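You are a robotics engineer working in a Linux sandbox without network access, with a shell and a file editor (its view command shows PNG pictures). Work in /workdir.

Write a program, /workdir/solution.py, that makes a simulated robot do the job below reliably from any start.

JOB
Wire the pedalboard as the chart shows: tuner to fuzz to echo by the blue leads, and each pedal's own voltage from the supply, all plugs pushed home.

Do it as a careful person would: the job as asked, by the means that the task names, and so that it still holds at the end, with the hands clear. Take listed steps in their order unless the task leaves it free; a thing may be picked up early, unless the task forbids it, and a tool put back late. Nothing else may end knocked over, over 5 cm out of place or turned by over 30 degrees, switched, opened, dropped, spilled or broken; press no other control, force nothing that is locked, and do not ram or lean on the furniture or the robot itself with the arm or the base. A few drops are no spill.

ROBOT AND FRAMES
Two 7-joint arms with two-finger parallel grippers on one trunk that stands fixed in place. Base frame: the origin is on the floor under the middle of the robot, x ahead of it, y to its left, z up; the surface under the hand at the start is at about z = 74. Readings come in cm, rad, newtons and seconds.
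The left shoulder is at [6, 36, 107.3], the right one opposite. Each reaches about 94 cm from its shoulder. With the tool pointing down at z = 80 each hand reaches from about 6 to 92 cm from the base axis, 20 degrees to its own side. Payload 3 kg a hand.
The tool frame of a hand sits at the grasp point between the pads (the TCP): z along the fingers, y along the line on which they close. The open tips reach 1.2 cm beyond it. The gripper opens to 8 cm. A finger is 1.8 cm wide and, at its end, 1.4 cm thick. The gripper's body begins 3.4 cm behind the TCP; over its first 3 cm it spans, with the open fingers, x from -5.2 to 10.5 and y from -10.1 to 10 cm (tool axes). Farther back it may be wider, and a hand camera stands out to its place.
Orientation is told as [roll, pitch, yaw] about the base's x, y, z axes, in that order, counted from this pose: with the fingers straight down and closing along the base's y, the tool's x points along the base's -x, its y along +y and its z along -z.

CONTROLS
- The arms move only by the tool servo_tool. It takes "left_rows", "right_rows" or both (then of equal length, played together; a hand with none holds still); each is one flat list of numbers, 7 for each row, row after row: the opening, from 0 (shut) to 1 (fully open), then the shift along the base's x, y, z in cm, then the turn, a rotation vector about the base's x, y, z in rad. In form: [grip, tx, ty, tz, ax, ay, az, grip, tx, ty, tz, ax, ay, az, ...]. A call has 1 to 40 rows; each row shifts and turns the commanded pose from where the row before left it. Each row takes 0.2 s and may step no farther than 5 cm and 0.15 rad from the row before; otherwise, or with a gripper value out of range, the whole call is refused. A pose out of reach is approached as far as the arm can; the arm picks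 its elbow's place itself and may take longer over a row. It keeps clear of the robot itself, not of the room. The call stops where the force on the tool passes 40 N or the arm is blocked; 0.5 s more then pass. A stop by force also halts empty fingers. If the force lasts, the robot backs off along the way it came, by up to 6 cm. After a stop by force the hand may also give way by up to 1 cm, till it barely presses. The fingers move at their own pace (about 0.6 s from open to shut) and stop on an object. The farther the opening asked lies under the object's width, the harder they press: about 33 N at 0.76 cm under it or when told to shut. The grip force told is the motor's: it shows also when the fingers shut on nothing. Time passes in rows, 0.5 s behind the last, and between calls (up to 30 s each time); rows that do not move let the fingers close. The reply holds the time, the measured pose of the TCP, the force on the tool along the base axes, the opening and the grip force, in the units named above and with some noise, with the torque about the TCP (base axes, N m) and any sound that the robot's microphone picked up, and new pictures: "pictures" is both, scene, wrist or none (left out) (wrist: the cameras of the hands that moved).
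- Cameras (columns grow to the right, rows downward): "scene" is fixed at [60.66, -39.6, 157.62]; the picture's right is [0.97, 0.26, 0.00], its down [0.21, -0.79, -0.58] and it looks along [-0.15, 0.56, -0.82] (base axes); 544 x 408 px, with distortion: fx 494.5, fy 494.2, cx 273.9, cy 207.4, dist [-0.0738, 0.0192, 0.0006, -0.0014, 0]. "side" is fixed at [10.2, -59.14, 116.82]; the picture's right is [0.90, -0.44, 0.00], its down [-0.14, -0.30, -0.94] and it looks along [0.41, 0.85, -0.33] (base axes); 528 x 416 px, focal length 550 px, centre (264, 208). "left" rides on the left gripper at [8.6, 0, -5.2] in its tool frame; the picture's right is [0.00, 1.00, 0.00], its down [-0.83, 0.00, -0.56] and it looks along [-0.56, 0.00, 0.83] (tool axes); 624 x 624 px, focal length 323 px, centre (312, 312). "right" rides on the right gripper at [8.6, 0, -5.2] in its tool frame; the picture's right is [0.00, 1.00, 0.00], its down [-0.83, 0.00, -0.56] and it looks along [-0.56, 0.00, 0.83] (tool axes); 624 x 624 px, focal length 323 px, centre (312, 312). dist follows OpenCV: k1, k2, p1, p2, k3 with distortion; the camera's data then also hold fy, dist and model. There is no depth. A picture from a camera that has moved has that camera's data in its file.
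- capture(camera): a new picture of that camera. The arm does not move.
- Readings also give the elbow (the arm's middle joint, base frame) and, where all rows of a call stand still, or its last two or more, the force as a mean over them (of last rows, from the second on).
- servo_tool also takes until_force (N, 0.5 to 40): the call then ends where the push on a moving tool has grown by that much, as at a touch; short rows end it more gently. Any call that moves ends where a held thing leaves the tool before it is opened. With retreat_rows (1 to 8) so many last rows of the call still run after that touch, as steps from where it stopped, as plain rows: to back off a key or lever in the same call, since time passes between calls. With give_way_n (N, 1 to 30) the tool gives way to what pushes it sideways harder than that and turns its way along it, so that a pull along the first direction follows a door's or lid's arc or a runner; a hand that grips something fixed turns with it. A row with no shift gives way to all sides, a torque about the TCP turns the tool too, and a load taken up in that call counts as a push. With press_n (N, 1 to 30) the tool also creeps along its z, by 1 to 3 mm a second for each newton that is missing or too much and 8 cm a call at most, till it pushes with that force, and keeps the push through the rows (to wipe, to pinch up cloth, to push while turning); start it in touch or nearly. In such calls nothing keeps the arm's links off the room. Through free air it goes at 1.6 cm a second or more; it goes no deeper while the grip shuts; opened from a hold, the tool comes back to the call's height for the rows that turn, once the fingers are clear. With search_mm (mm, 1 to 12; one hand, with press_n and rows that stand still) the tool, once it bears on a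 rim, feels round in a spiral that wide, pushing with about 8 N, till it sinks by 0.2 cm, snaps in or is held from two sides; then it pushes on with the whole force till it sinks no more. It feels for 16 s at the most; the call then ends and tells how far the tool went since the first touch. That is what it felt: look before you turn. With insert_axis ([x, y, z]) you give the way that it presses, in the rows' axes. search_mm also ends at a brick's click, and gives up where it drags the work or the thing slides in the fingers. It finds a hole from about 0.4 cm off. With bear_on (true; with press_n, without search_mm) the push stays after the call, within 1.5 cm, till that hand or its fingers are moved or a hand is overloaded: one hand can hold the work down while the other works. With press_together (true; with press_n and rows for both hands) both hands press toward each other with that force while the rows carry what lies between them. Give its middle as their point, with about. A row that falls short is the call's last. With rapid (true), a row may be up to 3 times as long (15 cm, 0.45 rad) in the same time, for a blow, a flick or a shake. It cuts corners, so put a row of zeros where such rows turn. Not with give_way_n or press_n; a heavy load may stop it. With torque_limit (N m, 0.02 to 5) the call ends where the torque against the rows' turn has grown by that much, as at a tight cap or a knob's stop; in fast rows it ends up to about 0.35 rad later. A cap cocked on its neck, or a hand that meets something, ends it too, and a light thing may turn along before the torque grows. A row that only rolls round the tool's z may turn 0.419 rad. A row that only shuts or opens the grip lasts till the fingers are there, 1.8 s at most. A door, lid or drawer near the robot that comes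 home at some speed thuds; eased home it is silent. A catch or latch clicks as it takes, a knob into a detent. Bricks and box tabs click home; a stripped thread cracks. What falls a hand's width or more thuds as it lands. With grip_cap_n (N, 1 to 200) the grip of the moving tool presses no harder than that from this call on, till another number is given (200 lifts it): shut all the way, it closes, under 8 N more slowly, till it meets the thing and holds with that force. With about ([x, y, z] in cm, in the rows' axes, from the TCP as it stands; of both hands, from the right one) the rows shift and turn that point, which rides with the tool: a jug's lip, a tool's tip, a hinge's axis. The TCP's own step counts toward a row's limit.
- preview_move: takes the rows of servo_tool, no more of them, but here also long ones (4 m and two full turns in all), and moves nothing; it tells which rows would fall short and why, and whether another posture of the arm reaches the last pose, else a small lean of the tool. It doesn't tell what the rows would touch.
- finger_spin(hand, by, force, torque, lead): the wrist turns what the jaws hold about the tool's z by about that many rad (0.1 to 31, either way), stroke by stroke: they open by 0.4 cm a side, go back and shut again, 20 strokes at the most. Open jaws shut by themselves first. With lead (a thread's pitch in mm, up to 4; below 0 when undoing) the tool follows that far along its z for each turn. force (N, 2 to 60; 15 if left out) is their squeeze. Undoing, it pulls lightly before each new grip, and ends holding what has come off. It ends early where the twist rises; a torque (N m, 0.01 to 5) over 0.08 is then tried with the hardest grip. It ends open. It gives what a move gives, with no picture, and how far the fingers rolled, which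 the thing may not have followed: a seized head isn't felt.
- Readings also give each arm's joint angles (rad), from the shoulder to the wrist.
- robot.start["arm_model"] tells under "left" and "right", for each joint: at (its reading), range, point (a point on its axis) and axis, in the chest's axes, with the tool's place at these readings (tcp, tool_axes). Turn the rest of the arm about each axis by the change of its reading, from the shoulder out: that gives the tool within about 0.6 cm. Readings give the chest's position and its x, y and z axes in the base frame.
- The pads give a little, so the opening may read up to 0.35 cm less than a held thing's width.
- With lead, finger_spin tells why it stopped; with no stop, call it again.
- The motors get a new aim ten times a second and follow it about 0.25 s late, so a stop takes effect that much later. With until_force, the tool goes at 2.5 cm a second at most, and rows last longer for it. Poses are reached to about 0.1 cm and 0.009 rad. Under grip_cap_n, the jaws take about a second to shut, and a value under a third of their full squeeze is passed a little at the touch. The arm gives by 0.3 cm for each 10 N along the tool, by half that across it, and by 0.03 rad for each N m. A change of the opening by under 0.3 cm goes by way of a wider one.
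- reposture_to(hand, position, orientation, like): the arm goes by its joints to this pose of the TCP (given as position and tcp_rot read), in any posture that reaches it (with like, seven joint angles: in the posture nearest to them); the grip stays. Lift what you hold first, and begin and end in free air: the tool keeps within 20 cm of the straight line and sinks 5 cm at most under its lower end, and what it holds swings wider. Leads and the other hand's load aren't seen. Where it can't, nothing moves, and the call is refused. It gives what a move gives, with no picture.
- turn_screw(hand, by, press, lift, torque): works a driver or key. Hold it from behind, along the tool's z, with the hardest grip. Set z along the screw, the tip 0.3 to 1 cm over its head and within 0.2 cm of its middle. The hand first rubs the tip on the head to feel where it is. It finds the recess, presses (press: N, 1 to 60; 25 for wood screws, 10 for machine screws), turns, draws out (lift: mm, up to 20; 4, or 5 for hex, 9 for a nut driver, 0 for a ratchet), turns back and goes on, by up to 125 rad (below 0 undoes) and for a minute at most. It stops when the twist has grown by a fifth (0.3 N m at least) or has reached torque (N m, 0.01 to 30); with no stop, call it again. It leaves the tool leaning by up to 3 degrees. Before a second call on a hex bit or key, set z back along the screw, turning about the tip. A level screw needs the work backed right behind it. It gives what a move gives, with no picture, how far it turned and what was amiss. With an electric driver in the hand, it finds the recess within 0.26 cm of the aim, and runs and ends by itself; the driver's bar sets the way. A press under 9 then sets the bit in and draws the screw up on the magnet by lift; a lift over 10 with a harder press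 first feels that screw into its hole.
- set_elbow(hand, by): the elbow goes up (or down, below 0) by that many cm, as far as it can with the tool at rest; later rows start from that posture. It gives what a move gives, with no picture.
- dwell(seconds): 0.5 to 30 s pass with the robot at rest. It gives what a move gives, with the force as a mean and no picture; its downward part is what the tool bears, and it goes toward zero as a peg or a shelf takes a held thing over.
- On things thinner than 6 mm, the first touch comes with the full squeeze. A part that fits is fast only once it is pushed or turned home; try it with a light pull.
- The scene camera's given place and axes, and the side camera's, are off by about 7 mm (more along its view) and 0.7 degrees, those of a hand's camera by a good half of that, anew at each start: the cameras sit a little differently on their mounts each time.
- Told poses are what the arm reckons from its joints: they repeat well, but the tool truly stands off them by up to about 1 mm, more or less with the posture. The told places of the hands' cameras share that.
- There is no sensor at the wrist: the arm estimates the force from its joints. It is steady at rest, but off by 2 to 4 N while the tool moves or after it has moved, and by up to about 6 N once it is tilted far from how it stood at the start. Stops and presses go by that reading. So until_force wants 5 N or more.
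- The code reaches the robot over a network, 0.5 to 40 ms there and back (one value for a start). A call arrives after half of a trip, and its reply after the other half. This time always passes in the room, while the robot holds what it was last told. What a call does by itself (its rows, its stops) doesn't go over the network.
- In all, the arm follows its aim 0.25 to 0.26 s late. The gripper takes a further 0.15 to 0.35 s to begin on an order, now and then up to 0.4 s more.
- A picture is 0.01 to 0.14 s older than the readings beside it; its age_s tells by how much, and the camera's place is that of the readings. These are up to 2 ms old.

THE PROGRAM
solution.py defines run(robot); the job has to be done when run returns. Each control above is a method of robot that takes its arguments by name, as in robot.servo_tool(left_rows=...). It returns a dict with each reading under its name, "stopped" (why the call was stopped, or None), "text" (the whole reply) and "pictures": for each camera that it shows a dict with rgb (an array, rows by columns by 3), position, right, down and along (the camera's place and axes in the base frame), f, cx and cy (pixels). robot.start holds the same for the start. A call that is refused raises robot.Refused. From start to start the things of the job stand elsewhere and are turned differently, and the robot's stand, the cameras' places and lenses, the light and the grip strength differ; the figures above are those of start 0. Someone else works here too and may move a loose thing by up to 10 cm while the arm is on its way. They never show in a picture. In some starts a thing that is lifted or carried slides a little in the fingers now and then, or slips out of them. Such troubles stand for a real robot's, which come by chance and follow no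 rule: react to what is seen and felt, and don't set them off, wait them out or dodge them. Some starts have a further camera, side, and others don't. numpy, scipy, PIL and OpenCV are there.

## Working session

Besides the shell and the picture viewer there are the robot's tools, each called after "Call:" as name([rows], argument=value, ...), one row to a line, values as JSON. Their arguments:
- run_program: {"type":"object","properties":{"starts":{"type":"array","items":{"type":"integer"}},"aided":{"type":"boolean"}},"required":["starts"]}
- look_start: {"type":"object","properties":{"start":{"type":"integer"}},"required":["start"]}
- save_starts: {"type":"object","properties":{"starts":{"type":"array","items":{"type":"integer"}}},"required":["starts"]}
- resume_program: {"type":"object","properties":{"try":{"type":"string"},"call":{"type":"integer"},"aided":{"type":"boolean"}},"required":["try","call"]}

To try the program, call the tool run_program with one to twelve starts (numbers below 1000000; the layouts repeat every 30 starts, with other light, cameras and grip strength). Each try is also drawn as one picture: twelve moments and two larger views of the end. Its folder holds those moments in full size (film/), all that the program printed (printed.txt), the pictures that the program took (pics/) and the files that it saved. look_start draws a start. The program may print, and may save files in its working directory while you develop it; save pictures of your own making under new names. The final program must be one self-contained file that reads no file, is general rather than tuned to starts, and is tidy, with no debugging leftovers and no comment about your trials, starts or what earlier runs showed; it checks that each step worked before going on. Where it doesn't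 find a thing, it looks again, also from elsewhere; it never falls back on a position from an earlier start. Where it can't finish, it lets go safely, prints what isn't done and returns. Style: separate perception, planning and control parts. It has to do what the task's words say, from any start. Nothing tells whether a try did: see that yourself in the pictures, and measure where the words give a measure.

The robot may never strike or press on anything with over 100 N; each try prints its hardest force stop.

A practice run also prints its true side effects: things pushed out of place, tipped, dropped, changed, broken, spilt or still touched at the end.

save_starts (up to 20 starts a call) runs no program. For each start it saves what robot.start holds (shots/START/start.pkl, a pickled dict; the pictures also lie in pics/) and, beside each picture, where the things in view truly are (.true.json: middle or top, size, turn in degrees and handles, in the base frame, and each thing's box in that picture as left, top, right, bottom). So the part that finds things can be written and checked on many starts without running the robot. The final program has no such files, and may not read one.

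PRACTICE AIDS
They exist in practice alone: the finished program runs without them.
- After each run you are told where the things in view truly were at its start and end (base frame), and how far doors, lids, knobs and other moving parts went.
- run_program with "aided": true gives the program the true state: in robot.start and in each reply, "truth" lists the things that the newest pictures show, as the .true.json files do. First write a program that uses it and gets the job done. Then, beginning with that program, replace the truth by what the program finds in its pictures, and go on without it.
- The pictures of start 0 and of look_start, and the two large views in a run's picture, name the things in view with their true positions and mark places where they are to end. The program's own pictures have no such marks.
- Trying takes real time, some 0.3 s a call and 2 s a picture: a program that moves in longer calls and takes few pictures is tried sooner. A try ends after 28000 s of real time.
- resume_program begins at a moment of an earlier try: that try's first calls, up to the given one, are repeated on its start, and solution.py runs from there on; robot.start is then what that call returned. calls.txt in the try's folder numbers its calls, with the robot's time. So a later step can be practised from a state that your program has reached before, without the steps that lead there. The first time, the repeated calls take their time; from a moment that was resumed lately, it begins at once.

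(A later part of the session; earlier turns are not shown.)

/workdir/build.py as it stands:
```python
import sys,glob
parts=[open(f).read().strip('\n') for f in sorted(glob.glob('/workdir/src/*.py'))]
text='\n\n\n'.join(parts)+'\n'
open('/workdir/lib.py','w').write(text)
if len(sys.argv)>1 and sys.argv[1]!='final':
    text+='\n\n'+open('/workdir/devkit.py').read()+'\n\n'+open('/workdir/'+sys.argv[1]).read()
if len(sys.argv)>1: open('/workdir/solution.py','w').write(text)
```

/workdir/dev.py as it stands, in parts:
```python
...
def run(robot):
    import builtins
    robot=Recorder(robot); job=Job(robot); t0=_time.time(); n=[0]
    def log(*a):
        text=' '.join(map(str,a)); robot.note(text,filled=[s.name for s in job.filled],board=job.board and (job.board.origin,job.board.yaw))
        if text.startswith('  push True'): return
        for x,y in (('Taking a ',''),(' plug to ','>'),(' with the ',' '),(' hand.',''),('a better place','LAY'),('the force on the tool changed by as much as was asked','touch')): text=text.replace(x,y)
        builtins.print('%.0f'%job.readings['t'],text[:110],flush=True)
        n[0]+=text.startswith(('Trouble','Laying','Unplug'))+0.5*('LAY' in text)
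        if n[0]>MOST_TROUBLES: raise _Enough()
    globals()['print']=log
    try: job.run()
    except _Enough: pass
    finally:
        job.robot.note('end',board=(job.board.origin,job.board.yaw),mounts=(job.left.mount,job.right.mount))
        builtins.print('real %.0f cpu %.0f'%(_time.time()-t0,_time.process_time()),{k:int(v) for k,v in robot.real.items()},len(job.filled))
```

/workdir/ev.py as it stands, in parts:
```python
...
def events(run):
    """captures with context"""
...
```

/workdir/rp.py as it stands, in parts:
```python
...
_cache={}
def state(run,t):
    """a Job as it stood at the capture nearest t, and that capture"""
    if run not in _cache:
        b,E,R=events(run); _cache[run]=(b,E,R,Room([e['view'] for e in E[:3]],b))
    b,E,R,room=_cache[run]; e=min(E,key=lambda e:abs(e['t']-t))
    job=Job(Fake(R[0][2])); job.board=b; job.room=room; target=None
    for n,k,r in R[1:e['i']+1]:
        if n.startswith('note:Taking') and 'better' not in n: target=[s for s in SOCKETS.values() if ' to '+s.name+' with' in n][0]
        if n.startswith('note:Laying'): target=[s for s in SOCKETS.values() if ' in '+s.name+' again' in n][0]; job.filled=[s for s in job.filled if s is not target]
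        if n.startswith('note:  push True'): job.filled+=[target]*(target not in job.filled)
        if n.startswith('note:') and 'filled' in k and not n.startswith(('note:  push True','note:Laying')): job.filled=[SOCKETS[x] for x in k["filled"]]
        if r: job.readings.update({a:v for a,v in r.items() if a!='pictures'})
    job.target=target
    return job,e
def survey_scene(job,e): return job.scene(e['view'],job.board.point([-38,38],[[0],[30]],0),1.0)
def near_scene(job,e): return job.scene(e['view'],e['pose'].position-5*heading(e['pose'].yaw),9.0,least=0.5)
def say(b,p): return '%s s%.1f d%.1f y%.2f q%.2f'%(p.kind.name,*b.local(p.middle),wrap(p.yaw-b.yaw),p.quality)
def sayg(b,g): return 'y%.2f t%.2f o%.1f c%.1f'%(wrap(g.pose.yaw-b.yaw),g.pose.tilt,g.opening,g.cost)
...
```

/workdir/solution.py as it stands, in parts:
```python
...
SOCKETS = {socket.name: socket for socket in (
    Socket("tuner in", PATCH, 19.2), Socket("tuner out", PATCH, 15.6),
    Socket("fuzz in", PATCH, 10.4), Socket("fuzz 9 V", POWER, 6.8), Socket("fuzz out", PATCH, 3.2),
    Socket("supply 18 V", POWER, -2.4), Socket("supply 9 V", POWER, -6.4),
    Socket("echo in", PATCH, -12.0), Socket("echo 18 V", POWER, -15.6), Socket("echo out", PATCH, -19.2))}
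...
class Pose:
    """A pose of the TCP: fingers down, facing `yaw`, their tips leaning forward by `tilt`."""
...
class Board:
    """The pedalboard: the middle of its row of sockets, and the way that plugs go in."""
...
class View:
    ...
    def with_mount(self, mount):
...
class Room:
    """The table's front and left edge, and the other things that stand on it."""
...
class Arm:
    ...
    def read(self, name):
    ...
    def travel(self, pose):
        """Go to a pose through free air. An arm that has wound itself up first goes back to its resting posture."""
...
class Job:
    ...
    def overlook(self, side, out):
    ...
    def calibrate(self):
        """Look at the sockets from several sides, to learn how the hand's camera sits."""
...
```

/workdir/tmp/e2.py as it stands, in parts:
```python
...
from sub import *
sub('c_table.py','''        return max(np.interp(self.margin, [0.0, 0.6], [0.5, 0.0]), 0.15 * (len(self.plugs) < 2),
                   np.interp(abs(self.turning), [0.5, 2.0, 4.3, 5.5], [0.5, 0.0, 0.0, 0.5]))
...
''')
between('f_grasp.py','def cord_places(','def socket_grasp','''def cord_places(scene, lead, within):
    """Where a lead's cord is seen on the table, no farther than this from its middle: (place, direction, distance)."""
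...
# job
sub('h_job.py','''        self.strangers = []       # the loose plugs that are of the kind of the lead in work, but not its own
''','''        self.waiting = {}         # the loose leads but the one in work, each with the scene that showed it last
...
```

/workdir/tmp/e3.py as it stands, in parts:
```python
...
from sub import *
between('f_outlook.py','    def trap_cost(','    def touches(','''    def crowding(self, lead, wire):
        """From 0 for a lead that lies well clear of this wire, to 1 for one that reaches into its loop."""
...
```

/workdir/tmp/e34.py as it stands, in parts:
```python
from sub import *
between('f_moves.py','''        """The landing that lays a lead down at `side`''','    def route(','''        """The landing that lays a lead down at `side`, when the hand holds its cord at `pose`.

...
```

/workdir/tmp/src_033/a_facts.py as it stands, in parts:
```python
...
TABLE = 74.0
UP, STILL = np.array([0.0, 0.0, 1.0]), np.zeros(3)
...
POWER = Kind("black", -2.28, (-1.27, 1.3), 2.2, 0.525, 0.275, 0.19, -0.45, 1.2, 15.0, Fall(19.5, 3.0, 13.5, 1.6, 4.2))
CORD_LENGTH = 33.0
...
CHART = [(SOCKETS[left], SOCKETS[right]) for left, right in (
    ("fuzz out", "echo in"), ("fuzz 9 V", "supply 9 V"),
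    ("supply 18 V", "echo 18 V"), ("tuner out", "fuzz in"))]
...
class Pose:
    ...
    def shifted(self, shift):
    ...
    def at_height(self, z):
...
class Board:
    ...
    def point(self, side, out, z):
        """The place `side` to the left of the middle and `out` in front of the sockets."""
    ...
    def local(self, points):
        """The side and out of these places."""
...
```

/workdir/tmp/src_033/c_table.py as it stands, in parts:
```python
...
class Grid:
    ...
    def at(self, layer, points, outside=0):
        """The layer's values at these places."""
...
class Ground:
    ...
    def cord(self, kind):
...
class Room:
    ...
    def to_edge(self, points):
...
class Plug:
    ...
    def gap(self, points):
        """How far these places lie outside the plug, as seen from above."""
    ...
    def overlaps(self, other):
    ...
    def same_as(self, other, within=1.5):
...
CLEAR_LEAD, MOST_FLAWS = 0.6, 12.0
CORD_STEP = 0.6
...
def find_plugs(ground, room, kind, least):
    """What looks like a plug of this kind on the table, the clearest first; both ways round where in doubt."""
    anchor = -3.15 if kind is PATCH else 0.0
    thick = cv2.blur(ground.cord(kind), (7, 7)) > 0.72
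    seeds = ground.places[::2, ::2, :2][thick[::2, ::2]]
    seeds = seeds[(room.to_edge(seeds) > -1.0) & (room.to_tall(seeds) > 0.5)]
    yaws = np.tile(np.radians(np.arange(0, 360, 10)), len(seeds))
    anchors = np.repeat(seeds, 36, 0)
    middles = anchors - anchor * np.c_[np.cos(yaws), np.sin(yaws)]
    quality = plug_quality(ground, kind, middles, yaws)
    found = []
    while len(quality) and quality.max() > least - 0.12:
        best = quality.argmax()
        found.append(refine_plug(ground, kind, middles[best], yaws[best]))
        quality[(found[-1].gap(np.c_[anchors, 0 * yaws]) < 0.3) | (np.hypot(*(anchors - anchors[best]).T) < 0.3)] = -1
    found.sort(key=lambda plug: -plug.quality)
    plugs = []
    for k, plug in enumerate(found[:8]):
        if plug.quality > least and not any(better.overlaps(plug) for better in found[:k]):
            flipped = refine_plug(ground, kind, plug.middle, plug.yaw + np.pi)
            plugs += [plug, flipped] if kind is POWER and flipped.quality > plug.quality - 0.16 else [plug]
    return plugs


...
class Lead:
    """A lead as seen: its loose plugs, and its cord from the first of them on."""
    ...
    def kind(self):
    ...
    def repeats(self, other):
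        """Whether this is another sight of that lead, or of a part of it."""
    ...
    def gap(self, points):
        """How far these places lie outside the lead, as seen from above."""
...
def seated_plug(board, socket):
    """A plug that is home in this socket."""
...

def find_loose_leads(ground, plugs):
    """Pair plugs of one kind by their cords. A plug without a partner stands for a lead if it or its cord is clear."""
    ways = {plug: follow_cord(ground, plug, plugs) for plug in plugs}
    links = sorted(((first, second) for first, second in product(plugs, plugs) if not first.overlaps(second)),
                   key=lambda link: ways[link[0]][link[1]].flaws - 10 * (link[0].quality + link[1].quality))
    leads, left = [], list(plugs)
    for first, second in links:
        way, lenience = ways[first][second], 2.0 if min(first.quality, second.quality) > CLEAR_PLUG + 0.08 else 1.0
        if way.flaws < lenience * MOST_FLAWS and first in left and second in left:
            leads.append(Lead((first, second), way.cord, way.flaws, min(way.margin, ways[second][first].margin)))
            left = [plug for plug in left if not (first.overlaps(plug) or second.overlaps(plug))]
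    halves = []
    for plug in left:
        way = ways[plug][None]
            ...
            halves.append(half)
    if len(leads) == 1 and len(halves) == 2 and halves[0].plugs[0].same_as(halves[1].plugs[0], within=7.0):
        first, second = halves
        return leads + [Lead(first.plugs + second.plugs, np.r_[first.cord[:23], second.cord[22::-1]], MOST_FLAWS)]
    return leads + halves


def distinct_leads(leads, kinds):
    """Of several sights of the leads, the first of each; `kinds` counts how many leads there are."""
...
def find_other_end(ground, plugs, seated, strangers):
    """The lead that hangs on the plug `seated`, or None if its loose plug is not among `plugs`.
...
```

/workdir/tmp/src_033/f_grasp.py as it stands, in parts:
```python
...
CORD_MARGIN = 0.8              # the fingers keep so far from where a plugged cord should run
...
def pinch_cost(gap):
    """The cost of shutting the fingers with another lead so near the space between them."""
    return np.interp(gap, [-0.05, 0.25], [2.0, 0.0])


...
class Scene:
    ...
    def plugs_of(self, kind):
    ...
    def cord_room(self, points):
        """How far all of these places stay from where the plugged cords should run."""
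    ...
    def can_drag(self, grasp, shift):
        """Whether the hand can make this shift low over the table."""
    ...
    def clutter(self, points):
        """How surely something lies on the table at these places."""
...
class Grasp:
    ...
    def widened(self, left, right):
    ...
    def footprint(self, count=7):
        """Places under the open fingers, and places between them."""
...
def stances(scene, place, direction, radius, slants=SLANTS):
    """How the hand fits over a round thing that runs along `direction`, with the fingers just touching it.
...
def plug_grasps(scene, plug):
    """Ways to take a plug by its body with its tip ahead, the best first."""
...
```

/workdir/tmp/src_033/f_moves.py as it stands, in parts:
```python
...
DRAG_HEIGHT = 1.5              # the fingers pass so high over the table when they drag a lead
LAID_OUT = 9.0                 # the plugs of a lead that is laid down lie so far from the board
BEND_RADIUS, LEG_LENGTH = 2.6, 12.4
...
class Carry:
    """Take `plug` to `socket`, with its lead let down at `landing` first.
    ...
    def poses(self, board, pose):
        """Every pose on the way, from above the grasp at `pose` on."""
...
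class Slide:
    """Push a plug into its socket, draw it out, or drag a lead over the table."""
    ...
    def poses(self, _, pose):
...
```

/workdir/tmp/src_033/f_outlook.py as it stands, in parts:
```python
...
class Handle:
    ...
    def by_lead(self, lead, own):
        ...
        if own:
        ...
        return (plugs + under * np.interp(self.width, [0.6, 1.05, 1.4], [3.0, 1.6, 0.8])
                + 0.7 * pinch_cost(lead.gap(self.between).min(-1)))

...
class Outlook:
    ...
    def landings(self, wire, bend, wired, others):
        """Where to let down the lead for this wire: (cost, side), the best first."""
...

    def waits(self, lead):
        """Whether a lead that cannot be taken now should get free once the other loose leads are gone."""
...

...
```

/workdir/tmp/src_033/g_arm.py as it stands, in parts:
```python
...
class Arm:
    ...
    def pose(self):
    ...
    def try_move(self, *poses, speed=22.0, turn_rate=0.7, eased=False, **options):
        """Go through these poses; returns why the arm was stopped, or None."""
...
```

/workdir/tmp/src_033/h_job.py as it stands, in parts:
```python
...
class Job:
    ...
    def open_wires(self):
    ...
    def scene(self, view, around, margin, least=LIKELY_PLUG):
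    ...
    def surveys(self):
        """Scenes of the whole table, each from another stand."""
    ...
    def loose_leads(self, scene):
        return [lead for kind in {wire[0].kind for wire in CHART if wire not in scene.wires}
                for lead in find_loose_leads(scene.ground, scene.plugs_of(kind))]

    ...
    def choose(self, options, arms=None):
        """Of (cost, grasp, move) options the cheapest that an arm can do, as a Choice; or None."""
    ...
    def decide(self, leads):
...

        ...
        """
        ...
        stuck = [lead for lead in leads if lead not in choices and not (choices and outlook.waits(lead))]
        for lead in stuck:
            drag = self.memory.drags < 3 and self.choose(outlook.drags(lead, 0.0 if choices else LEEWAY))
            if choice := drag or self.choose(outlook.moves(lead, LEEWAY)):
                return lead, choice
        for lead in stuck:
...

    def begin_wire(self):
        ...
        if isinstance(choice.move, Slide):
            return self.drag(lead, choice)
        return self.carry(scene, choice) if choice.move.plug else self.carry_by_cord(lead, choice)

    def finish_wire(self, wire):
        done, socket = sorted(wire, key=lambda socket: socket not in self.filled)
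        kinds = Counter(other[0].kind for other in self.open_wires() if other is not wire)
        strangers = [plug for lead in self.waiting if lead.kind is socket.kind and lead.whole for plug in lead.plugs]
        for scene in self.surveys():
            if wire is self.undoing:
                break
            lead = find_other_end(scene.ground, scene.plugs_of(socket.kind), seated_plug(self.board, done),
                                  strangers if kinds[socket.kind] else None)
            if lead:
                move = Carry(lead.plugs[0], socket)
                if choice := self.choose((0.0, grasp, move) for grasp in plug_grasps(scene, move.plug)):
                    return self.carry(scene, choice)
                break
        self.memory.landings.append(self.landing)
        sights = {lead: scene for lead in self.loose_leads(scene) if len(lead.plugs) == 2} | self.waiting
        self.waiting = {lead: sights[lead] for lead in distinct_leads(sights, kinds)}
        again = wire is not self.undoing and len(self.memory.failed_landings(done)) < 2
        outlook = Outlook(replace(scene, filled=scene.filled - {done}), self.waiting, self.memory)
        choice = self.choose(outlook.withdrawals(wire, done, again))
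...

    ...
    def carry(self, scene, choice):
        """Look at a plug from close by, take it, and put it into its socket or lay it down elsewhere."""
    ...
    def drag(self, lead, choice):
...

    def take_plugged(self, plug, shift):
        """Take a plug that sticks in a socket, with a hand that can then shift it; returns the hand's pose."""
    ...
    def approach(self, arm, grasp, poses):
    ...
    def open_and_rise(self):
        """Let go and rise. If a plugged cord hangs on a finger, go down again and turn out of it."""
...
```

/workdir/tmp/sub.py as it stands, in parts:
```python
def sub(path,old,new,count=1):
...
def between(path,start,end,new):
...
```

View /workdir/tmp/a.png

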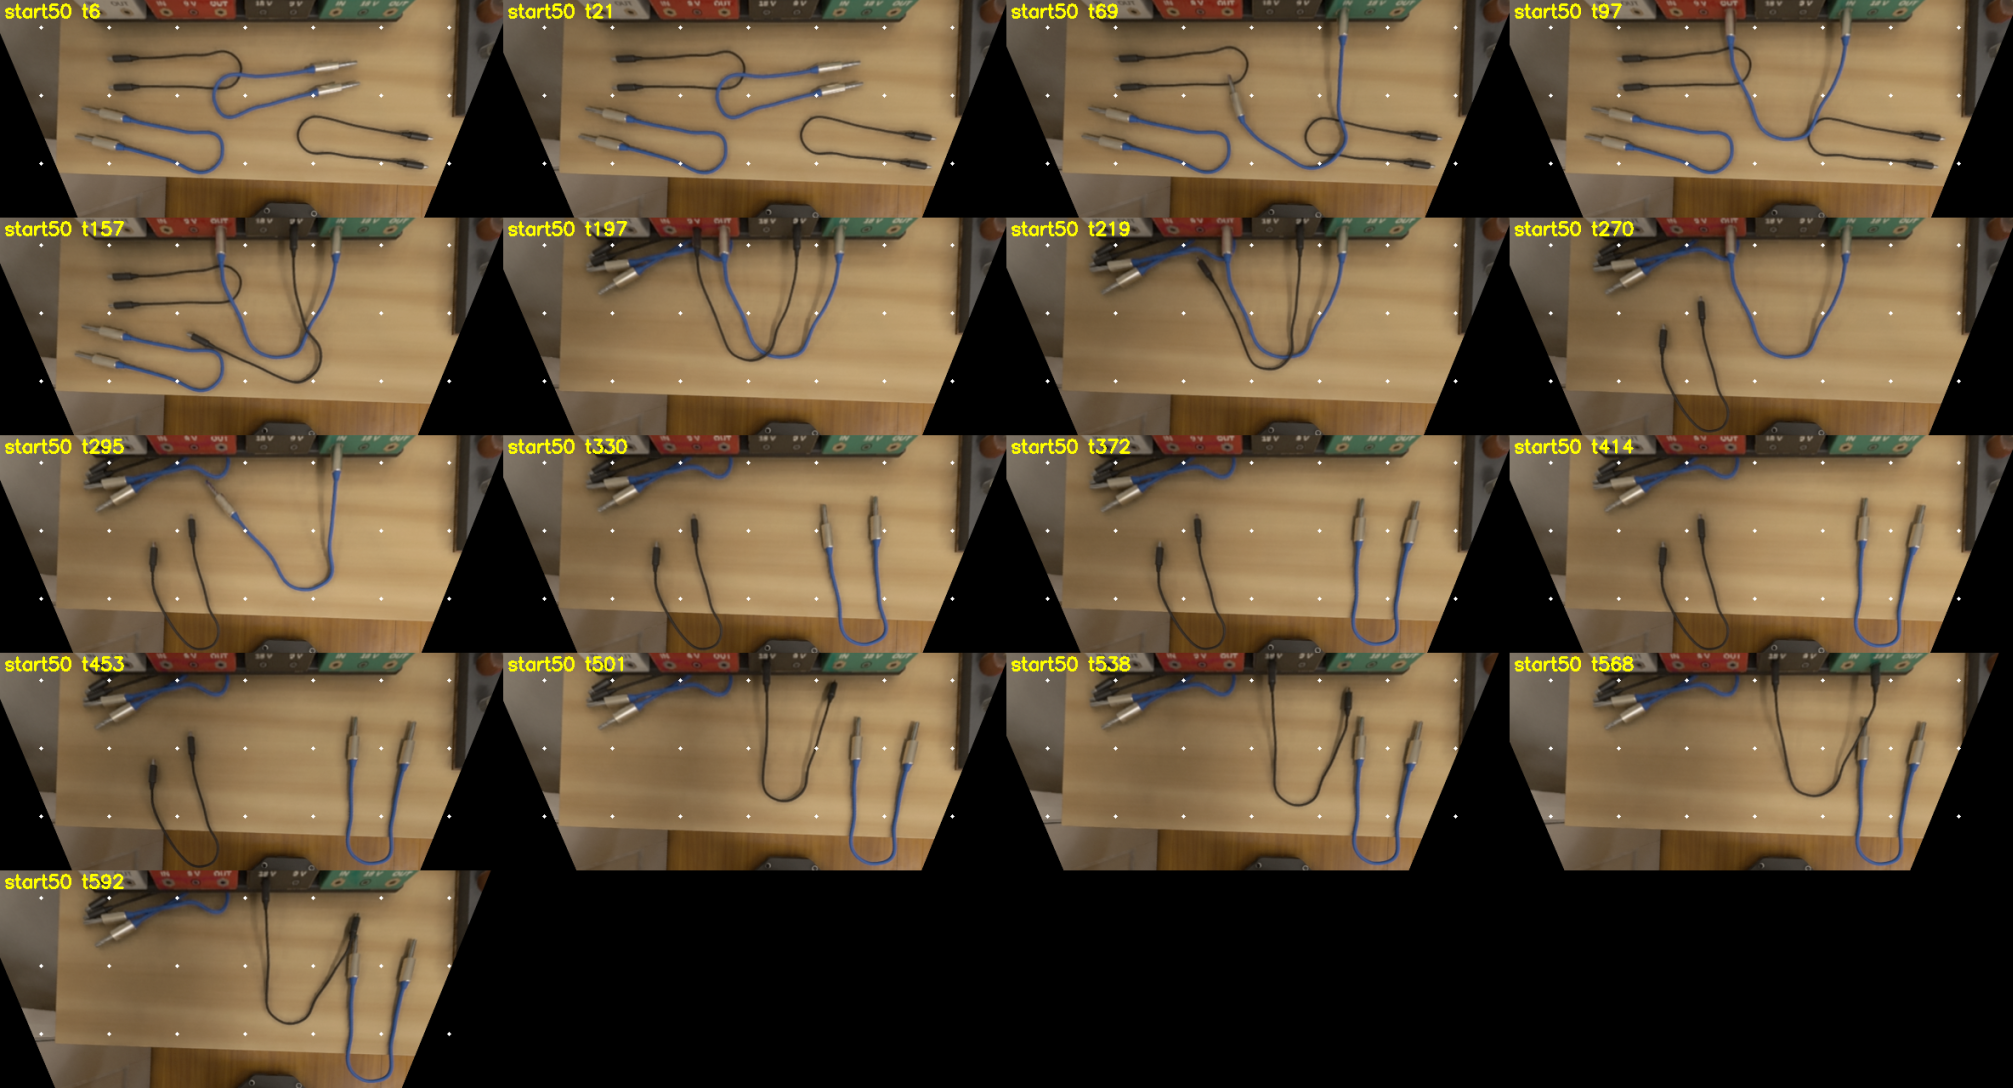

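```bash
cd /workdir && cat tmp/sub.py && python t13.py > tmp/plan_before.txt 2>&1; cat > tmp/e40.py <<'E'
import sys; sys.path.insert(0,'/workdir/tmp')
from sub import *
# pair leftover plugs
sub('c_table.py','''def find_loose_leads(ground, plugs):
    """Pair plugs of one kind by their cords. A plug without a partner stands for a lead if it or its cord is clear."""''',
'''def find_loose_leads(ground, plugs, count):
    """Pair plugs of one kind, of which `count` leads are loose, by their cords.

    A plug without a partner stands for a lead if it or its cord is clear; the last two such belong together.
    """''')
sub('c_table.py','''    if len(leads) == 1 and len(halves) == 2 and halves[0].plugs[0].same_as(halves[1].plugs[0], within=7.0):
        first, second = halves
        return leads + [Lead(first.plugs + second.plugs, np.r_[first.cord[:23], second.cord[22::-1]], MOST_FLAWS)]
''','''    if len(leads) == count - 1 and len(halves) == 2:
        first, second = halves
        if np.linalg.norm(first.cord[16] - second.cord[16]) < CORD_LENGTH - 30 * CORD_STEP:
            return leads + [Lead(first.plugs + second.plugs, np.r_[first.cord[:23], second.cord[22::-1]], MOST_FLAWS)]
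''')
sub('h_job.py','''        return [lead for kind in {wire[0].kind for wire in CHART if wire not in scene.wires}
                for lead in find_loose_leads(scene.ground, scene.plugs_of(kind))]''',
'''        kinds = Counter(wire[0].kind for wire in CHART if not scene.filled & set(wire))
        return [lead for kind, count in kinds.items() for lead in find_loose_leads(scene.ground, scene.plugs_of(kind), count)]''')
E
python tmp/e40.py && python build.py && python t13.py 033_start47:41 033_start47:74 033_start47:122 033_start50:197 033_start50:330; python tmp/q1.py | head -20
```

```text
def sub(path,old,new,count=1):
    path='/workdir/src/'+path
    s=open(path).read(); assert old in s,(path,old); open(path,'w').write(s.replace(old,new,count))
def between(path,start,end,new):
    path='/workdir/src/'+path
    s=open(path).read(); i=s.index(start); j=s.index(end,i) if end else len(s); open(path,'w').write(s[:i]+new+s[j:])
033_start47:41 u2a2a2u1? L24 R-22 l 26.9 blue 16,16 c0.5>LAY land 24 9s | lay(U-4,2)>14[1.4 0.1] B-1(-23,5)[12.0 0.0 1.8] D-1(-16,13)[0.0 0.5 0.5] C+1(11,9)[0.0 0.0 0.1] A+1(19,9)[0.0 0.0 0.1]
033_start47:74 u2a2a2u1? L24 R-22 l 27.6 CORD0.4 1,15 c0.5>LAY land -22 7s | lay(-23,5)>-13[12.0 0.0] B+1(19,12)[0.0 6.0 0.1] C+1(15,6)[1.4 0.0 0.1] A+1(-16,9)[0.2 0.4 0.5] D-1(-20,9)[0.4 0.0 0.1]
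033_start47:122 u2a2u2a2 L24 R-22 l 10.5 blue -8,12 c0.5>echo in land -5 6s | C+1(15,6)[1.2 6.0 1.3] D-1(-17,10)[0.1 0.0 0.1] A+1(19,13)[0.0 1.0 0.1]
033_start50:197 u1?a1? L22 R-25 None 1s | UNWIRE fuzz 9 V
033_start50:330 a2u2u1? L22 R-25 l 18.7 blue -12,11 c0.0>LAY land -14 3s | B-1(19,5)[12.0 0.0 0.1] C+1(8,10)[0.0 0.0 0.1] A+1(-18,9)[0.0 0.0 0.5]
[66.37 12.17 77.96] 0.003467800716981888
['blue s18.6 d12.5 y2.01 q0.89', 'blue s17.2 d16.6 y2.01 q0.88'] 2.0377364273755867 0.0 True -3.1850000000000054
    blue s18.6 d12.5 y2.01 q0.89 [('y2.01 t0.00 o2.7 c0.0', True, False), ('y2.19 t0.00 o3.0 c0.0', False, False), ('y1.84 t0.00 o3.0 c0.0', True, False), ('y2.36 t0.00 o3.4 c0.3', False, False), ('y2.01 t0.00 o2.7 c0.3', True, False), ('y1.66 t0.00 o3.4 c0.3', True, False)]
    blue s17.2 d16.6 y2.01 q0.88 [('y2.01 t0.00 o2.7 c0.1', False, True), ('y2.18 t0.00 o3.0 c0.1', False, True), ('y1.83 t0.00 o3.0 c0.1', True, True), ('y1.66 t0.00 o3.4 c0.3', True, True), ('y2.01 t0.00 o2.7 c0.4', False, True), ('y1.83 t0.00 o3.0 c0.4', True, True)]
  -> (11.443530537474821, 'left', 'blue 18,12 c0.0>LAY land 20') True
['black s-17.1 d10.2 y-0.15 q0.84', 'black s-26.1 d9.2 y-0.28 q0.85'] 1.6580935481790746 0.0 True 3.1200000000000006
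    black s-17.1 d10.2 y-0.15 q0.84 [('y-0.33 t0.00 o2.7 c0.7', True, True), ('y-0.50 t0.00 o3.1 c0.9', True, True), ('y-0.33 t0.00 o2.7 c0.9', True, True), ('y0.20 t0.00 o3.1 c0.9', True, True), ('y0.02 t0.00 o2.7 c1.0', True, True), ('y0.20 t0.00 o3.1 c1.0', True, True)]
    black s-26.1 d9.2 y-0.28 q0.85 []
  -> (14.47219718591017, 'left', 'black -17,11 c0.7>LAY land -20') False
['blue s-23.8 d4.3 y-2.01 q0.84', 'blue s-7.8 d13.1 y3.14 q0.84'] 12.0 0.0 True 2.0068951023932002
    blue s-23.8 d4.3 y-2.01 q0.84 []
    blue s-7.8 d13.1 y3.14 q0.84 [('y2.79 t0.00 o3.4 c0.4', False, True), ('y2.61 t0.00 o4.0 c0.5', False, True), ('y-2.80 t0.00 o3.4 c0.5', True, False), ('y-2.62 t0.00 o4.0 c0.5', True, False), ('y2.44 t0.00 o4.6 c0.7', False, True), ('y-2.45 t0.00 o4.6 c0.8', True, False)]
  -> (10.531845931059502, 'left', 'blue -8,12 c0.5>echo in land -5') False
['black s19.2 d3.4 y0.99 q0.85', 'black s15.2 d6.3 y1.23 q0.72'] 1.992561890845939 0.0 True 3.38000000000001
    black s19.2 d3.4 y0.99 q0.85 [('y0.12 t0.26 o5.1 c2.2', True, False), ('y0.12 t0.26 o5.1 c2.4', True, False)]
    black s15.2 d6.3 y1.23 q0.72 [('y0.36 t0.00 o5.1 c2.3', True, False), ('y0.36 t0.00 o5.1 c2.5', True, False), ('y0.53 t0.26 o4.2 c3.3', True, True)]
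  -> (14.989373888880438, 'left', 'black 15,6 c2.3>LAY land 26') True
{'at': [0.06842, -0.2892, 0.10926, 2.47366, 0.03805, 0.95627, 0.15097], 'range': [[-2.86234, 2.86234], [-1.72788, 1.72788], [-2.86234, 2.86234], [0.10472, 3.03687], [-2.86234, 2.86234], [-0.57596, 3.12414], [-3.64774, 2.07694]], 'point': [[6.0, 36.0, 0.0], [6.0, 36.0, 0.0], [-2.99, 36.62, 30.29], [4.79, 35.18, 32.63], [40.45, 29.43, 17.2], [40.45, 29.43, 17.2], [49.15, 28.11, 6.5]], 'axis': [[0.0, 0.0, -1.0], [0.0684, 0.9977, 0.0], [0.2845, -0.0195, -0.9585], [0.1722, 0.9846, 0.0311], [-0.8074, 0.123, 0.577], [0.1506, 0.9886, 0.0], [0.0005, 0.0, 1.0]], 'slides': [False, False, False, False, False, False, False], 'tcp': [49.14, 28.11, -3.5], 'tool_axes': [[-1.0, 0.0002, 0.0005], [0.0002, 1.0, 0.0], [-0.0005, 0.0, -1.0]]}
```

```bash
cd /workdir && cat > tmp/q2.py <<'E'
import sys; sys.path.insert(0,'/workdir')
from t13 import *
for a in sys.argv[1:]:
    run,t=a.split(':')
    job,e=state(run,float(t)); sc=survey_scene(job,e); b=job.board
    print(a,[say(b,p) for p in sc.plugs])
    for l in job.loose_leads(sc):
        print('  ',[say(b,p) for p in l.plugs],'%.1f %.2f'%(l.flaws,l.doubt),np.round(b.local(np.r_[l.cord[16],0]),1))
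E
python tmp/q2.py 033_start47:41 033_start47:74 033_start50:197 033_start50:330
```

```text
033_start47:41 ['blue s19.0 d12.6 y2.04 q0.90', 'blue s17.2 d16.5 y2.04 q0.87', 'blue s-23.2 d4.9 y-2.08 q0.86', 'black s12.5 d5.5 y1.58 q0.83', 'black s-17.1 d16.9 y-1.66 q0.80', 'black s13.5 d3.8 y1.82 q0.79', 'black s-16.1 d13.4 y-1.82 q0.74', 'black s31.0 d10.9 y0.21 q0.70']
   ['blue s17.2 d16.5 y2.04 q0.87', 'blue s19.0 d12.6 y2.04 q0.90'] 1.7 0.00 [ 5.  10.9]
   ['blue s-23.2 d4.9 y-2.08 q0.86'] 12.0 0.50 [-11.   -0.2]
   ['black s-17.1 d16.9 y-1.66 q0.80', 'black s-16.1 d13.4 y-1.82 q0.74'] 3.4 0.00 [-5.3 16.4]
   ['black s13.5 d3.8 y1.82 q0.79', 'black s12.5 d5.5 y1.58 q0.83'] 4.9 0.00 [2.1 0.7]
033_start47:74 ['blue s18.9 d12.5 y2.02 q0.90', 'blue s17.5 d16.6 y2.01 q0.87', 'blue s-23.3 d4.9 y-2.08 q0.86', 'blue s-13.0 d14.0 y-2.81 q0.59', 'black s19.7 d3.3 y1.02 q0.84', 'black s-17.1 d16.9 y-1.65 q0.83', 'black s-16.2 d13.4 y-1.82 q0.74', 'black s15.5 d6.2 y1.25 q0.70', 'black s30.9 d11.6 y0.20 q0.70']
   ['blue s17.5 d16.6 y2.01 q0.87', 'blue s18.9 d12.5 y2.02 q0.90'] 1.8 0.00 [ 5.1 11.8]
   ['blue s-23.3 d4.9 y-2.08 q0.86'] 12.0 0.50 [-11.3  -0.9]
   ['black s19.7 d3.3 y1.02 q0.84', 'black s15.5 d6.2 y1.25 q0.70'] 1.8 0.00 [11.3 11.5]
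   ['black s-16.2 d13.4 y-1.82 q0.74', 'black s-17.1 d16.9 y-1.65 q0.83'] 3.6 0.00 [-4.6 11.2]
033_start50:197 ['blue s18.9 d5.3 y2.09 q0.83', 'black s21.5 d1.5 y1.68 q0.74']
   ['black s21.5 d1.5 y1.68 q0.74'] 5.6 0.50 [9.6 1. ]
   ['blue s18.9 d5.3 y2.09 q0.83'] 2.9 0.50 [6.6 1. ]
033_start50:330 ['blue s-11.5 d9.8 y0.13 q0.83', 'blue s18.9 d5.3 y2.09 q0.82', 'blue s-18.6 d8.6 y0.02 q0.73', 'black s13.6 d13.7 y-0.03 q0.97', 'black s7.9 d9.7 y0.09 q0.87', 'black s21.5 d1.5 y1.67 q0.70']
   ['black s13.6 d13.7 y-0.03 q0.97', 'black s7.9 d9.7 y0.09 q0.87'] 6.3 0.00 [10.3 24.7]
   ['blue s-11.5 d9.8 y0.13 q0.83', 'blue s-18.6 d8.6 y0.02 q0.73'] 1.0 0.00 [-13.5  22.9]
   ['blue s18.9 d5.3 y2.09 q0.82'] 12.0 0.34 [6.6 1.1]
```

```bash
cd /workdir && cat > tmp/false.py <<'E'
import sys,glob; sys.path.insert(0,'/workdir')
from rp import *
from multiprocessing import Pool
def one(run):
    try: b,E,R=events(run)
    except Exception: return []
    out=[]; last=-9
    for e in E:
        if e['pose'].position[2]>100 and e['t']>15 and e['t']-last>9:
            last=e['t']; job,_=state(run,e['t']); sc=survey_scene(job,e)
            T=np.array([t['centre'] for t in e['truth'] if t['name'].endswith('plug')])
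            for p in sc.plugs:
                true=np.linalg.norm((T-p.middle)[:,:2],axis=1).min()<1.3
                w=sc.ground.grid.at(sc.ground.wooden,p.point(np.array([-1.,0,1]))).mean()
                out.append((run,round(e['t']),say(b,p),true,w,sc.room.to_edge(p.middle),p.quality))
    return out
runs=sorted(r.split('/')[-1] for r in glob.glob('runs/03[23]_*'))
with Pool(2) as p: D=sum(p.map(one,runs),[])
print(len(D),sum(d[3] for d in D))
for d in D:
    if (not d[3] and d[6]>0.64) or (d[3] and d[4]<1): print(d[0],d[1],d[2],d[3],'wood %.1f edge %.1f'%(d[4],d[5]))
E
time python tmp/false.py | head -70
```

```text
1109 996
032_start20 432 black s18.2 d9.0 y-0.07 q0.74 True wood 0.3 edge 9.4
032_start20 486 black s17.4 d19.1 y-0.06 q0.78 False wood 1.0 edge 2.9
032_start20 502 black s17.4 d19.1 y-0.06 q0.77 False wood 1.0 edge 2.9
032_start20 502 black s18.5 d9.9 y0.27 q0.62 True wood 0.3 edge 9.0
032_start20 514 black s17.4 d19.2 y-0.05 q0.76 False wood 1.0 edge 2.7
032_start20 514 black s18.5 d10.0 y0.26 q0.61 True wood 0.3 edge 9.1
032_start23 146 blue s-11.3 d10.9 y0.41 q0.68 True wood 0.0 edge 13.6
032_start23 146 blue s-20.8 d8.6 y0.02 q0.64 True wood 0.7 edge 15.9
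032_start23 202 blue s-11.3 d10.9 y0.40 q0.63 True wood 0.0 edge 13.6
032_start23 232 blue s-11.4 d10.9 y0.41 q0.68 True wood 0.0 edge 13.6
032_start24 185 black s-12.0 d16.1 y-2.05 q0.80 True wood 0.7 edge 4.0
032_start24 228 blue s-27.1 d11.3 y-0.17 q0.67 True wood 0.0 edge 8.8
032_start24 228 black s-11.5 d16.2 y-2.11 q0.72 True wood 0.7 edge 3.9
032_start24 270 blue s-27.1 d11.5 y-0.17 q0.69 True wood 0.0 edge 8.6
032_start24 270 blue s-17.2 d7.6 y-0.27 q0.61 True wood 0.0 edge 12.5
032_start24 270 black s-11.5 d16.2 y-2.08 q0.73 True wood 0.7 edge 3.9
032_start24 318 blue s-27.1 d11.4 y-0.17 q0.71 True wood 0.0 edge 8.7
032_start24 318 blue s-17.2 d7.6 y-0.27 q0.59 True wood 0.0 edge 12.5
032_start24 367 blue s-24.7 d9.2 y-0.32 q0.77 True wood 0.3 edge 10.8
032_start24 367 blue s-27.1 d11.4 y-0.17 q0.69 True wood 0.0 edge 8.7
032_start24 367 blue s-17.2 d7.6 y-0.27 q0.61 True wood 0.0 edge 12.4
032_start24 367 black s-11.6 d16.1 y-2.12 q0.64 True wood 0.7 edge 4.0
032_start24 395 blue s-27.1 d11.4 y-0.17 q0.70 True wood 0.3 edge 8.7
032_start24 395 blue s-17.2 d7.5 y-0.27 q0.61 True wood 0.0 edge 12.5
032_start24 422 blue s-27.1 d11.5 y-0.17 q0.68 True wood 0.3 edge 8.6
032_start24 422 blue s-17.2 d7.7 y-0.27 q0.61 True wood 0.0 edge 12.4
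032_start24 422 black s-11.5 d16.2 y-2.13 q0.75 True wood 0.7 edge 3.9
032_start24 422 black s3.8 d11.6 y0.67 q0.65 False wood 1.0 edge 8.5
032_start24 457 blue s-27.1 d11.4 y-0.17 q0.71 True wood 0.0 edge 8.7
032_start24 457 blue s-17.2 d7.6 y-0.27 q0.59 True wood 0.3 edge 12.5
032_start24 504 blue s-27.1 d11.4 y-0.17 q0.70 True wood 0.0 edge 8.7
032_start24 504 blue s-17.2 d7.6 y-0.26 q0.60 True wood 0.0 edge 12.5
032_start24 521 blue s-27.0 d11.4 y-0.16 q0.71 True wood 0.3 edge 8.7
032_start24 521 blue s-17.2 d7.6 y-0.27 q0.60 True wood 0.0 edge 12.5
032_start27 72 black s30.1 d13.6 y0.20 q0.70 False wood 1.0 edge -0.7
032_start27 251 black s30.1 d13.5 y0.19 q0.66 False wood 1.0 edge -0.7
032_start27 281 black s30.1 d13.5 y0.21 q0.69 False wood 1.0 edge -0.8
032_start27 332 black s30.0 d14.1 y0.21 q0.65 False wood 1.0 edge -0.6
032_start28 321 black s-4.5 d12.7 y-2.98 q0.64 False wood 1.0 edge 10.6
032_start29 64 blue s-18.3 d8.9 y0.24 q0.75 True wood 0.7 edge 17.2
032_start29 64 blue s-10.2 d14.6 y0.50 q0.70 True wood 0.3 edge 10.4
032_start29 64 black s3.9 d10.6 y-1.93 q0.64 False wood 1.0 edge 12.3
032_start29 118 blue s-10.2 d14.6 y0.50 q0.70 True wood 0.3 edge 10.3
032_start29 118 black s-4.1 d14.6 y-0.29 q0.83 True wood 0.7 edge 9.4
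032_start29 144 blue s2.3 d11.5 y1.48 q0.80 True wood 0.7 edge 11.6
032_start29 144 blue s-10.2 d14.7 y0.51 q0.69 True wood 0.3 edge 10.3
032_start29 244 black s23.6 d-7.9 y-2.97 q0.64 False wood 1.0 edge 2.0
032_start29 299 black s-9.5 d2.0 y-0.31 q0.67 False wood 1.0 edge 22.8
032_start29 356 blue s-31.1 d11.7 y-0.48 q0.65 False wood 0.0 edge 16.3
032_start29 416 blue s-30.5 d11.5 y-0.29 q0.70 True wood 0.3 edge 16.4
032_start29 416 black s-31.3 d9.4 y2.72 q0.74 False wood 0.3 edge 18.6
032_start29 416 black s15.3 d10.7 y-0.15 q0.70 True wood 0.7 edge 10.5
032_start29 470 black s23.5 d-8.0 y-2.98 q0.66 False wood 1.0 edge 2.0
032_start29 556 blue s15.9 d15.5 y-3.14 q0.67 False wood 0.7 edge 5.7
032_start29 835 black s23.5 d-7.9 y-2.98 q0.64 False wood 1.0 edge 2.0
033_start32 215 black s-14.1 d17.2 y-2.00 q0.75 True wood 0.7 edge 6.0
033_start32 215 black s30.7 d18.3 y0.22 q0.68 False wood 1.0 edge -0.7
033_start32 243 black s30.8 d18.1 y0.23 q0.69 False wood 1.0 edge -0.8
033_start32 296 black s-14.1 d17.2 y-2.01 q0.74 True wood 0.7 edge 6.0
033_start32 296 black s30.6 d17.7 y0.23 q0.64 False wood 1.0 edge -0.6
033_start32 325 black s30.7 d18.2 y0.22 q0.68 False wood 1.0 edge -0.7
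033_start32 384 black s-1.4 d9.5 y0.12 q0.76 True wood 0.7 edge 14.9
033_start32 467 black s-0.3 d7.5 y0.21 q0.73 True wood 0.7 edge 16.9
033_start33 74 blue s-23.5 d8.1 y-0.88 q0.68 True wood 0.7 edge 18.6
033_start33 166 blue s-23.1 d11.7 y-0.93 q0.67 True wood 0.7 edge 14.9
033_start33 166 black s0.6 d11.9 y1.50 q0.64 True wood 0.3 edge 13.4
033_start33 230 blue s-23.1 d11.7 y-0.93 q0.67 True wood 0.7 edge 14.9
033_start33 230 black s0.6 d11.9 y1.50 q0.64 True wood 0.3 edge 13.4
033_start33 260 blue s-23.1 d11.8 y-0.93 q0.68 True wood 0.7 edge 14.8
real	0m27.160s
user	0m46.676s
sys	0m2.694s
```

```bash
cd /workdir && cat > tmp/e41.py <<'E'
import sys; sys.path.insert(0,'/workdir/tmp')
from sub import *
sub('c_table.py','''        if plug.quality > least and not any(better.overlaps(plug) for better in found[:k]):''',
'''        if plug.quality > least and room.to_edge(plug.middle) > 0 and not any(map(plug.overlaps, found[:k])):''')
sub('f_grasp.py','[-0.05, 0.25], [2.0, 0.0])','[-0.05, 0.25], [3.0, 0.0])')
sub('f_outlook.py','0.7 * pinch_cost','0.5 * pinch_cost')
between('h_job.py','    def finish_wire(self, wire):','        again = wire is not','''    def finish_wire(self, wire):
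        done, socket = sorted(wire, key=lambda socket: socket not in self.filled)
        kinds = Counter(other[0].kind for other in self.open_wires() if other is not wire)
        strangers = [plug for lead in self.waiting if lead.kind is socket.kind and lead.whole for plug in lead.plugs]
        for scene in self.surveys():
            own = None if wire is self.undoing else find_other_end(
                scene.ground, scene.plugs_of(socket.kind), seated_plug(self.board, done),
                strangers if kinds[socket.kind] else None)
            if own or wire is self.undoing:
                break
        sights = {lead: scene for lead in self.loose_leads(scene)
                  if len(lead.plugs) == 2 and not (own and lead.repeats(own))} | self.waiting
        self.waiting = {lead: sights[lead] for lead in distinct_leads(sights, kinds)}
        if own:
            scene, move = replace(scene, others=frozenset(self.waiting)), Carry(own.plugs[0], socket)
            if choice := self.choose((0.0, grasp, move) for grasp in plug_grasps(scene, move.plug)):
                return self.carry(scene, choice)
        self.memory.landings.append(self.landing)
''')
E
python tmp/e41.py && python build.py && cat > tmp/q3.py <<'E'
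import sys; sys.path.insert(0,'/workdir')
from t13 import *
run='033_start50'
job,e=state(run,157.); sc=survey_scene(job,e); b=job.board
print([s.name for s in job.filled])
L=job.loose_leads(sc); print([[say(b,p) for p in l.plugs] for l in L])
L=frozenset(l for l in L if len(l.plugs)==2)
p=[p for p in sc.plugs if p.kind is POWER and abs(b.local(p.middle)[0]-7)<3][0]
print(say(b,p),[sayg(b,g) for g in plug_grasps(sc,p)[:3]],[sayg(b,g) for g in plug_grasps(replace(sc,others=L),p)[:3]])
job,e=state(run,162.); sc=near_scene(job,e)
for p in sc.plugs: print(say(b,p),[sayg(b,g) for g in plug_grasps(sc,p)[:3]],[sayg(b,g) for g in plug_grasps(replace(sc,others=L),p)[:3]])
E
python tmp/q3.py; python v.py 033_start50:162 scale=1.2 cols=1
```

```text
['echo in', 'fuzz out', 'supply 9 V']
[['black s18.1 d4.6 y1.60 q0.92', 'black s17.9 d8.8 y1.62 q0.92'], ['black s6.7 d13.9 y1.11 q0.81'], ['blue s21.7 d16.9 y1.35 q0.91', 'blue s20.6 d12.7 y1.33 q0.95']]
black s6.7 d13.9 y1.11 q0.81 ['y1.81 t0.00 o4.2 c1.9', 'y1.81 t0.00 o4.2 c1.9', 'y1.63 t0.00 o3.6 c2.0'] ['y1.11 t0.00 o1.8 c4.4', 'y1.81 t0.00 o4.2 c4.9', 'y1.81 t0.00 o4.2 c4.9']Traceback (most recent call last):
  File "/workdir/tmp/q3.py", line 10, in <module>
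    job,e=state(run,162.); sc=near_scene(job,e)
                              ^^^^^^^^^^
NameError: name 'near_scene' is not defined
```

View /workdir/tmp/a.png

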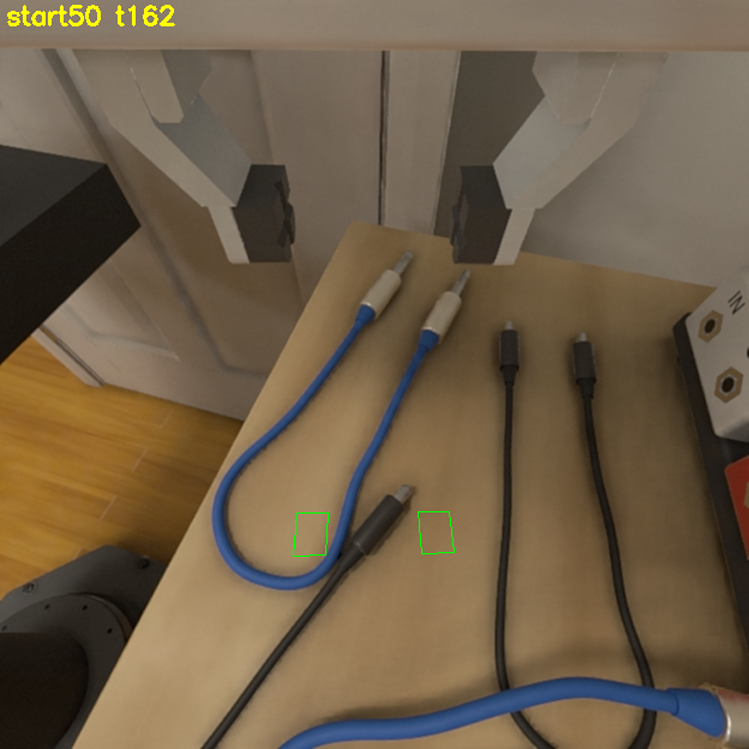

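```bash
cd /workdir && cat > tmp/e42.py <<'E'
import sys; sys.path.insert(0,'/workdir/tmp')
from sub import *
sub('f_outlook.py','''    def waits(self, lead):''','''    def rakes(self, lead):
        """Ways to rake a lead away from the board with shut fingers, which are set down behind it or on it."""
        scene, shift = self.sights[lead], self.board.shift(0.0, RAKE_LENGTH)
        for plug, along, behind in product(lead.plugs, (0.0, -1.5, -3.0, -4.5), (2.2, 1.6, 1.0, 0.4)):
            side, out = self.board.local(plug.point(along))
            for stance in stances(scene, self.board.point(side, out - behind, TABLE), self.board.yaw, 0.0, [0.0]):
                grasp = stance.widened(0.1, 0.1)
                under = grasp.footprint()[0]
                if out < LAID_OUT and scene.cord_room(under) > CORD_MARGIN and scene.can_drag(grasp, shift):
                    way = np.linspace(under, under + shift, 8)
                    crossed = sum(other.gap(way).min() < 0.5 for other in self.leads - {lead})
                    yield (3.0 * scene.clutter(under).mean() + abs(behind - 2.0) + 0.2 * abs(along + 3.0) + crossed,
                           grasp, Slide(shift))

    def waits(self, lead):''')
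sub('f_moves.py','''LAID_OUT = 9.0 ''','''RAKE_LENGTH = 9.0
LAID_OUT = 9.0 ''')
sub('h_job.py','''        for lead in stuck:
            if outlook.wired and''','''        for lead in stuck:
            if choice := self.memory.drags < 6 and self.choose(outlook.rakes(lead)):
                return lead, choice
            if outlook.wired and''')
sub('h_job.py','''            return self.drag(lead, choice)
''','''            return self.drag(lead, choice) if choice.grasp.width else self.rake(lead, choice)
''')
sub('h_job.py','''    def take_plugged(self''','''    def rake(self, lead, choice):
        """Draw the shut fingers over the table. Where they stand on the lead, they are lowered again farther on."""
        _, arm, grasp, move = choice
        print(f"Raking a {lead.kind.name} lead away from the board with the {arm.side} hand.")
        self.memory.drags += 1
        self.memory.mishaps.append(grasp.pose)
        self.approach(arm, grasp, move.poses(self.board, grasp.pose))
        arm.move(grasp.pose.at_height(TABLE + 6.0))
        for step in range(4):
            arm.try_move(grasp.pose.shifted(step / 4 * move.shift + 0.1 * UP), speed=2.5, until_force=6.0)
            if arm.try_move(arm.pose.shifted(move.shift / 4), speed=2.5, until_force=10.0):
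                self.board_doubted = True
                break
        self.open_and_rise()

    def take_plugged(self''')
E
python tmp/e42.py && python build.py && python t13.py 033_start50:197 033_start50:330 033_start47:18 033_start47:41;  python t13.py > tmp/plan_after.txt 2>&1; diff <(sed 's/ [0-9]*s |.*//' tmp/plan_before.txt) <(sed 's/ [0-9]*s |.*//' tmp/plan_after.txt); grep -c . tmp/plan_after.txt; cat runs/033_start50/calls.txt | sed -n '1,3p'; grep -n " 19[0-9]\.[0-9]" runs/033_start50/calls.txt
```

```text
033_start50:197 u1?a1? L22 R-25 l 3.7 DRAG 18,3 c1.6 y0.0 by -0,9 1s | 
033_start50:330 a2u2u1? L22 R-25 l 3.4 DRAG 19,4 c1.6 y0.0 by -0,9 3s | 
033_start47:18 u2a2a2u2 L24 R-22 l 5.4 DRAG -15,6 c1.5 y0.4 by 5,4 6s | 
033_start47:41 u2a2a2u1? L24 R-22 l 27.0 blue 16,16 c0.5>LAY land 24 8s | lay(U-4,2)>14[1.4 0.1] B-1(-23,5)[12.0 0.0 1.9] D-1(-16,13)[0.0 0.5 0.5] C+1(11,9)[0.0 0.0 0.1] A+1(19,9)[0.0 0.0 0.1]
1c1
< 0 u2u2a2a2 L20 R-25 l 7.0 blue 11,17 c0.1>LAY land 17
---
> 0 u2u2a2a2 L20 R-25 l 7.1 blue 11,17 c0.1>LAY land 17
4c4
< 3 a2u2a2u2? L21 R-26 l 9.9 blue 11,16 c0.0>echo in land -3
---
> 3 a2u2a2u2? L21 R-26 l 10.0 blue 11,16 c0.0>echo in land -3
13c13
< 12 a2a2u2u2 L28 R-18 l 5.2 blue -13,9 c1.0>echo in land -5
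---
> 12 a2a2u2u2 L28 R-18 l 5.2 blue -13,9 c1.0>echo in land -3
16c16
< 15 a2u2a2u2 L25 R-22 l 5.3 black -6,23 c1.2>supply 9 V land 1
---
> 15 a2u2a2u2 L25 R-22 l 5.4 black -6,23 c1.2>supply 9 V land 1
22c22
< 21 u2a2u2a2? L18 R-29 l 6.6 blue -25,7 c0.7>echo in land -8
---
> 21 u2a2u2a2? L18 R-29 l 6.7 blue -25,7 c0.7>echo in land -8
30
1 3.1 s servo_tool
2 4.6 s servo_tool
3 4.6 s capture
90:90 190.3 s servo_tool
91:91 194.7 s servo_tool
92:92 195.6 s reposture_to
93:93 197.2 s servo_tool
94:94 197.2 s capture
95:95 199.0 s servo_tool
96:96 199.0 s capture
```

```bash
cd /workdir && cat > resume.py <<'E'
# resume.py run t : builds a solution.py that takes up the job as it stood in that run at time t; prints the call number
import sys,subprocess,re
from rp import *
run,t=sys.argv[1],float(sys.argv[2])
job,e=state(run,t); b=job.board; R=_cache[run][2]
st={k:v for k,v in R[0][2].items() if k not in('pictures','truth')}
dev=open('dev.py').read().replace('job=Job(robot);','''robot.start={**%r,**robot.start}; job=Job(robot); job.filled=[SOCKETS[n] for n in %r]; job.board=Board(np.array(%r),%r)
    job.left.travel(Pose(np.array([45.,15.,105.]),0.0)); views=[job.overlook(s,12.0) for s in (12.0,0.0,-12.0)]; job.calibrate(); job.room=Room([v.with_mount(job.left.mount) for v in views],job.board)
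    %s
   '''%(st,[s.name for s in job.filled],b.origin.tolist(),float(b.yaw),sys.argv[3] if len(sys.argv)>3 else 'pass'))
open('tmp/dev_resume.py','w').write(dev); subprocess.run(['python','build.py','tmp/dev_resume.py'])
print([l for l in open('runs/%s/calls.txt'%run) if abs(float(l.split()[1])-e['t'])<0.06],[s.name for s in job.filled])
E
python resume.py 033_start50 197 && python -c "import ast;ast.parse(open('solution.py').read())"
```

```text
Traceback (most recent call last):
  File "/workdir/resume.py", line 5, in <module>
    job,e=state(run,t); b=job.board; R=_cache[run][2]
                                       ^^^^^^
NameError: name '_cache' is not defined. Did you mean: 'cache'?
```

```bash
cd /workdir && sed -i 's/^from rp import \*/from rp import *\nfrom rp import _cache/' resume.py && python resume.py 033_start50 197 && python -c "import ast;ast.parse(open('solution.py').read())"
```

```text
['93 197.2 s servo_tool\n', '94 197.2 s capture\n'] ['echo in', 'fuzz out', 'supply 9 V', 'fuzz 9 V']
```

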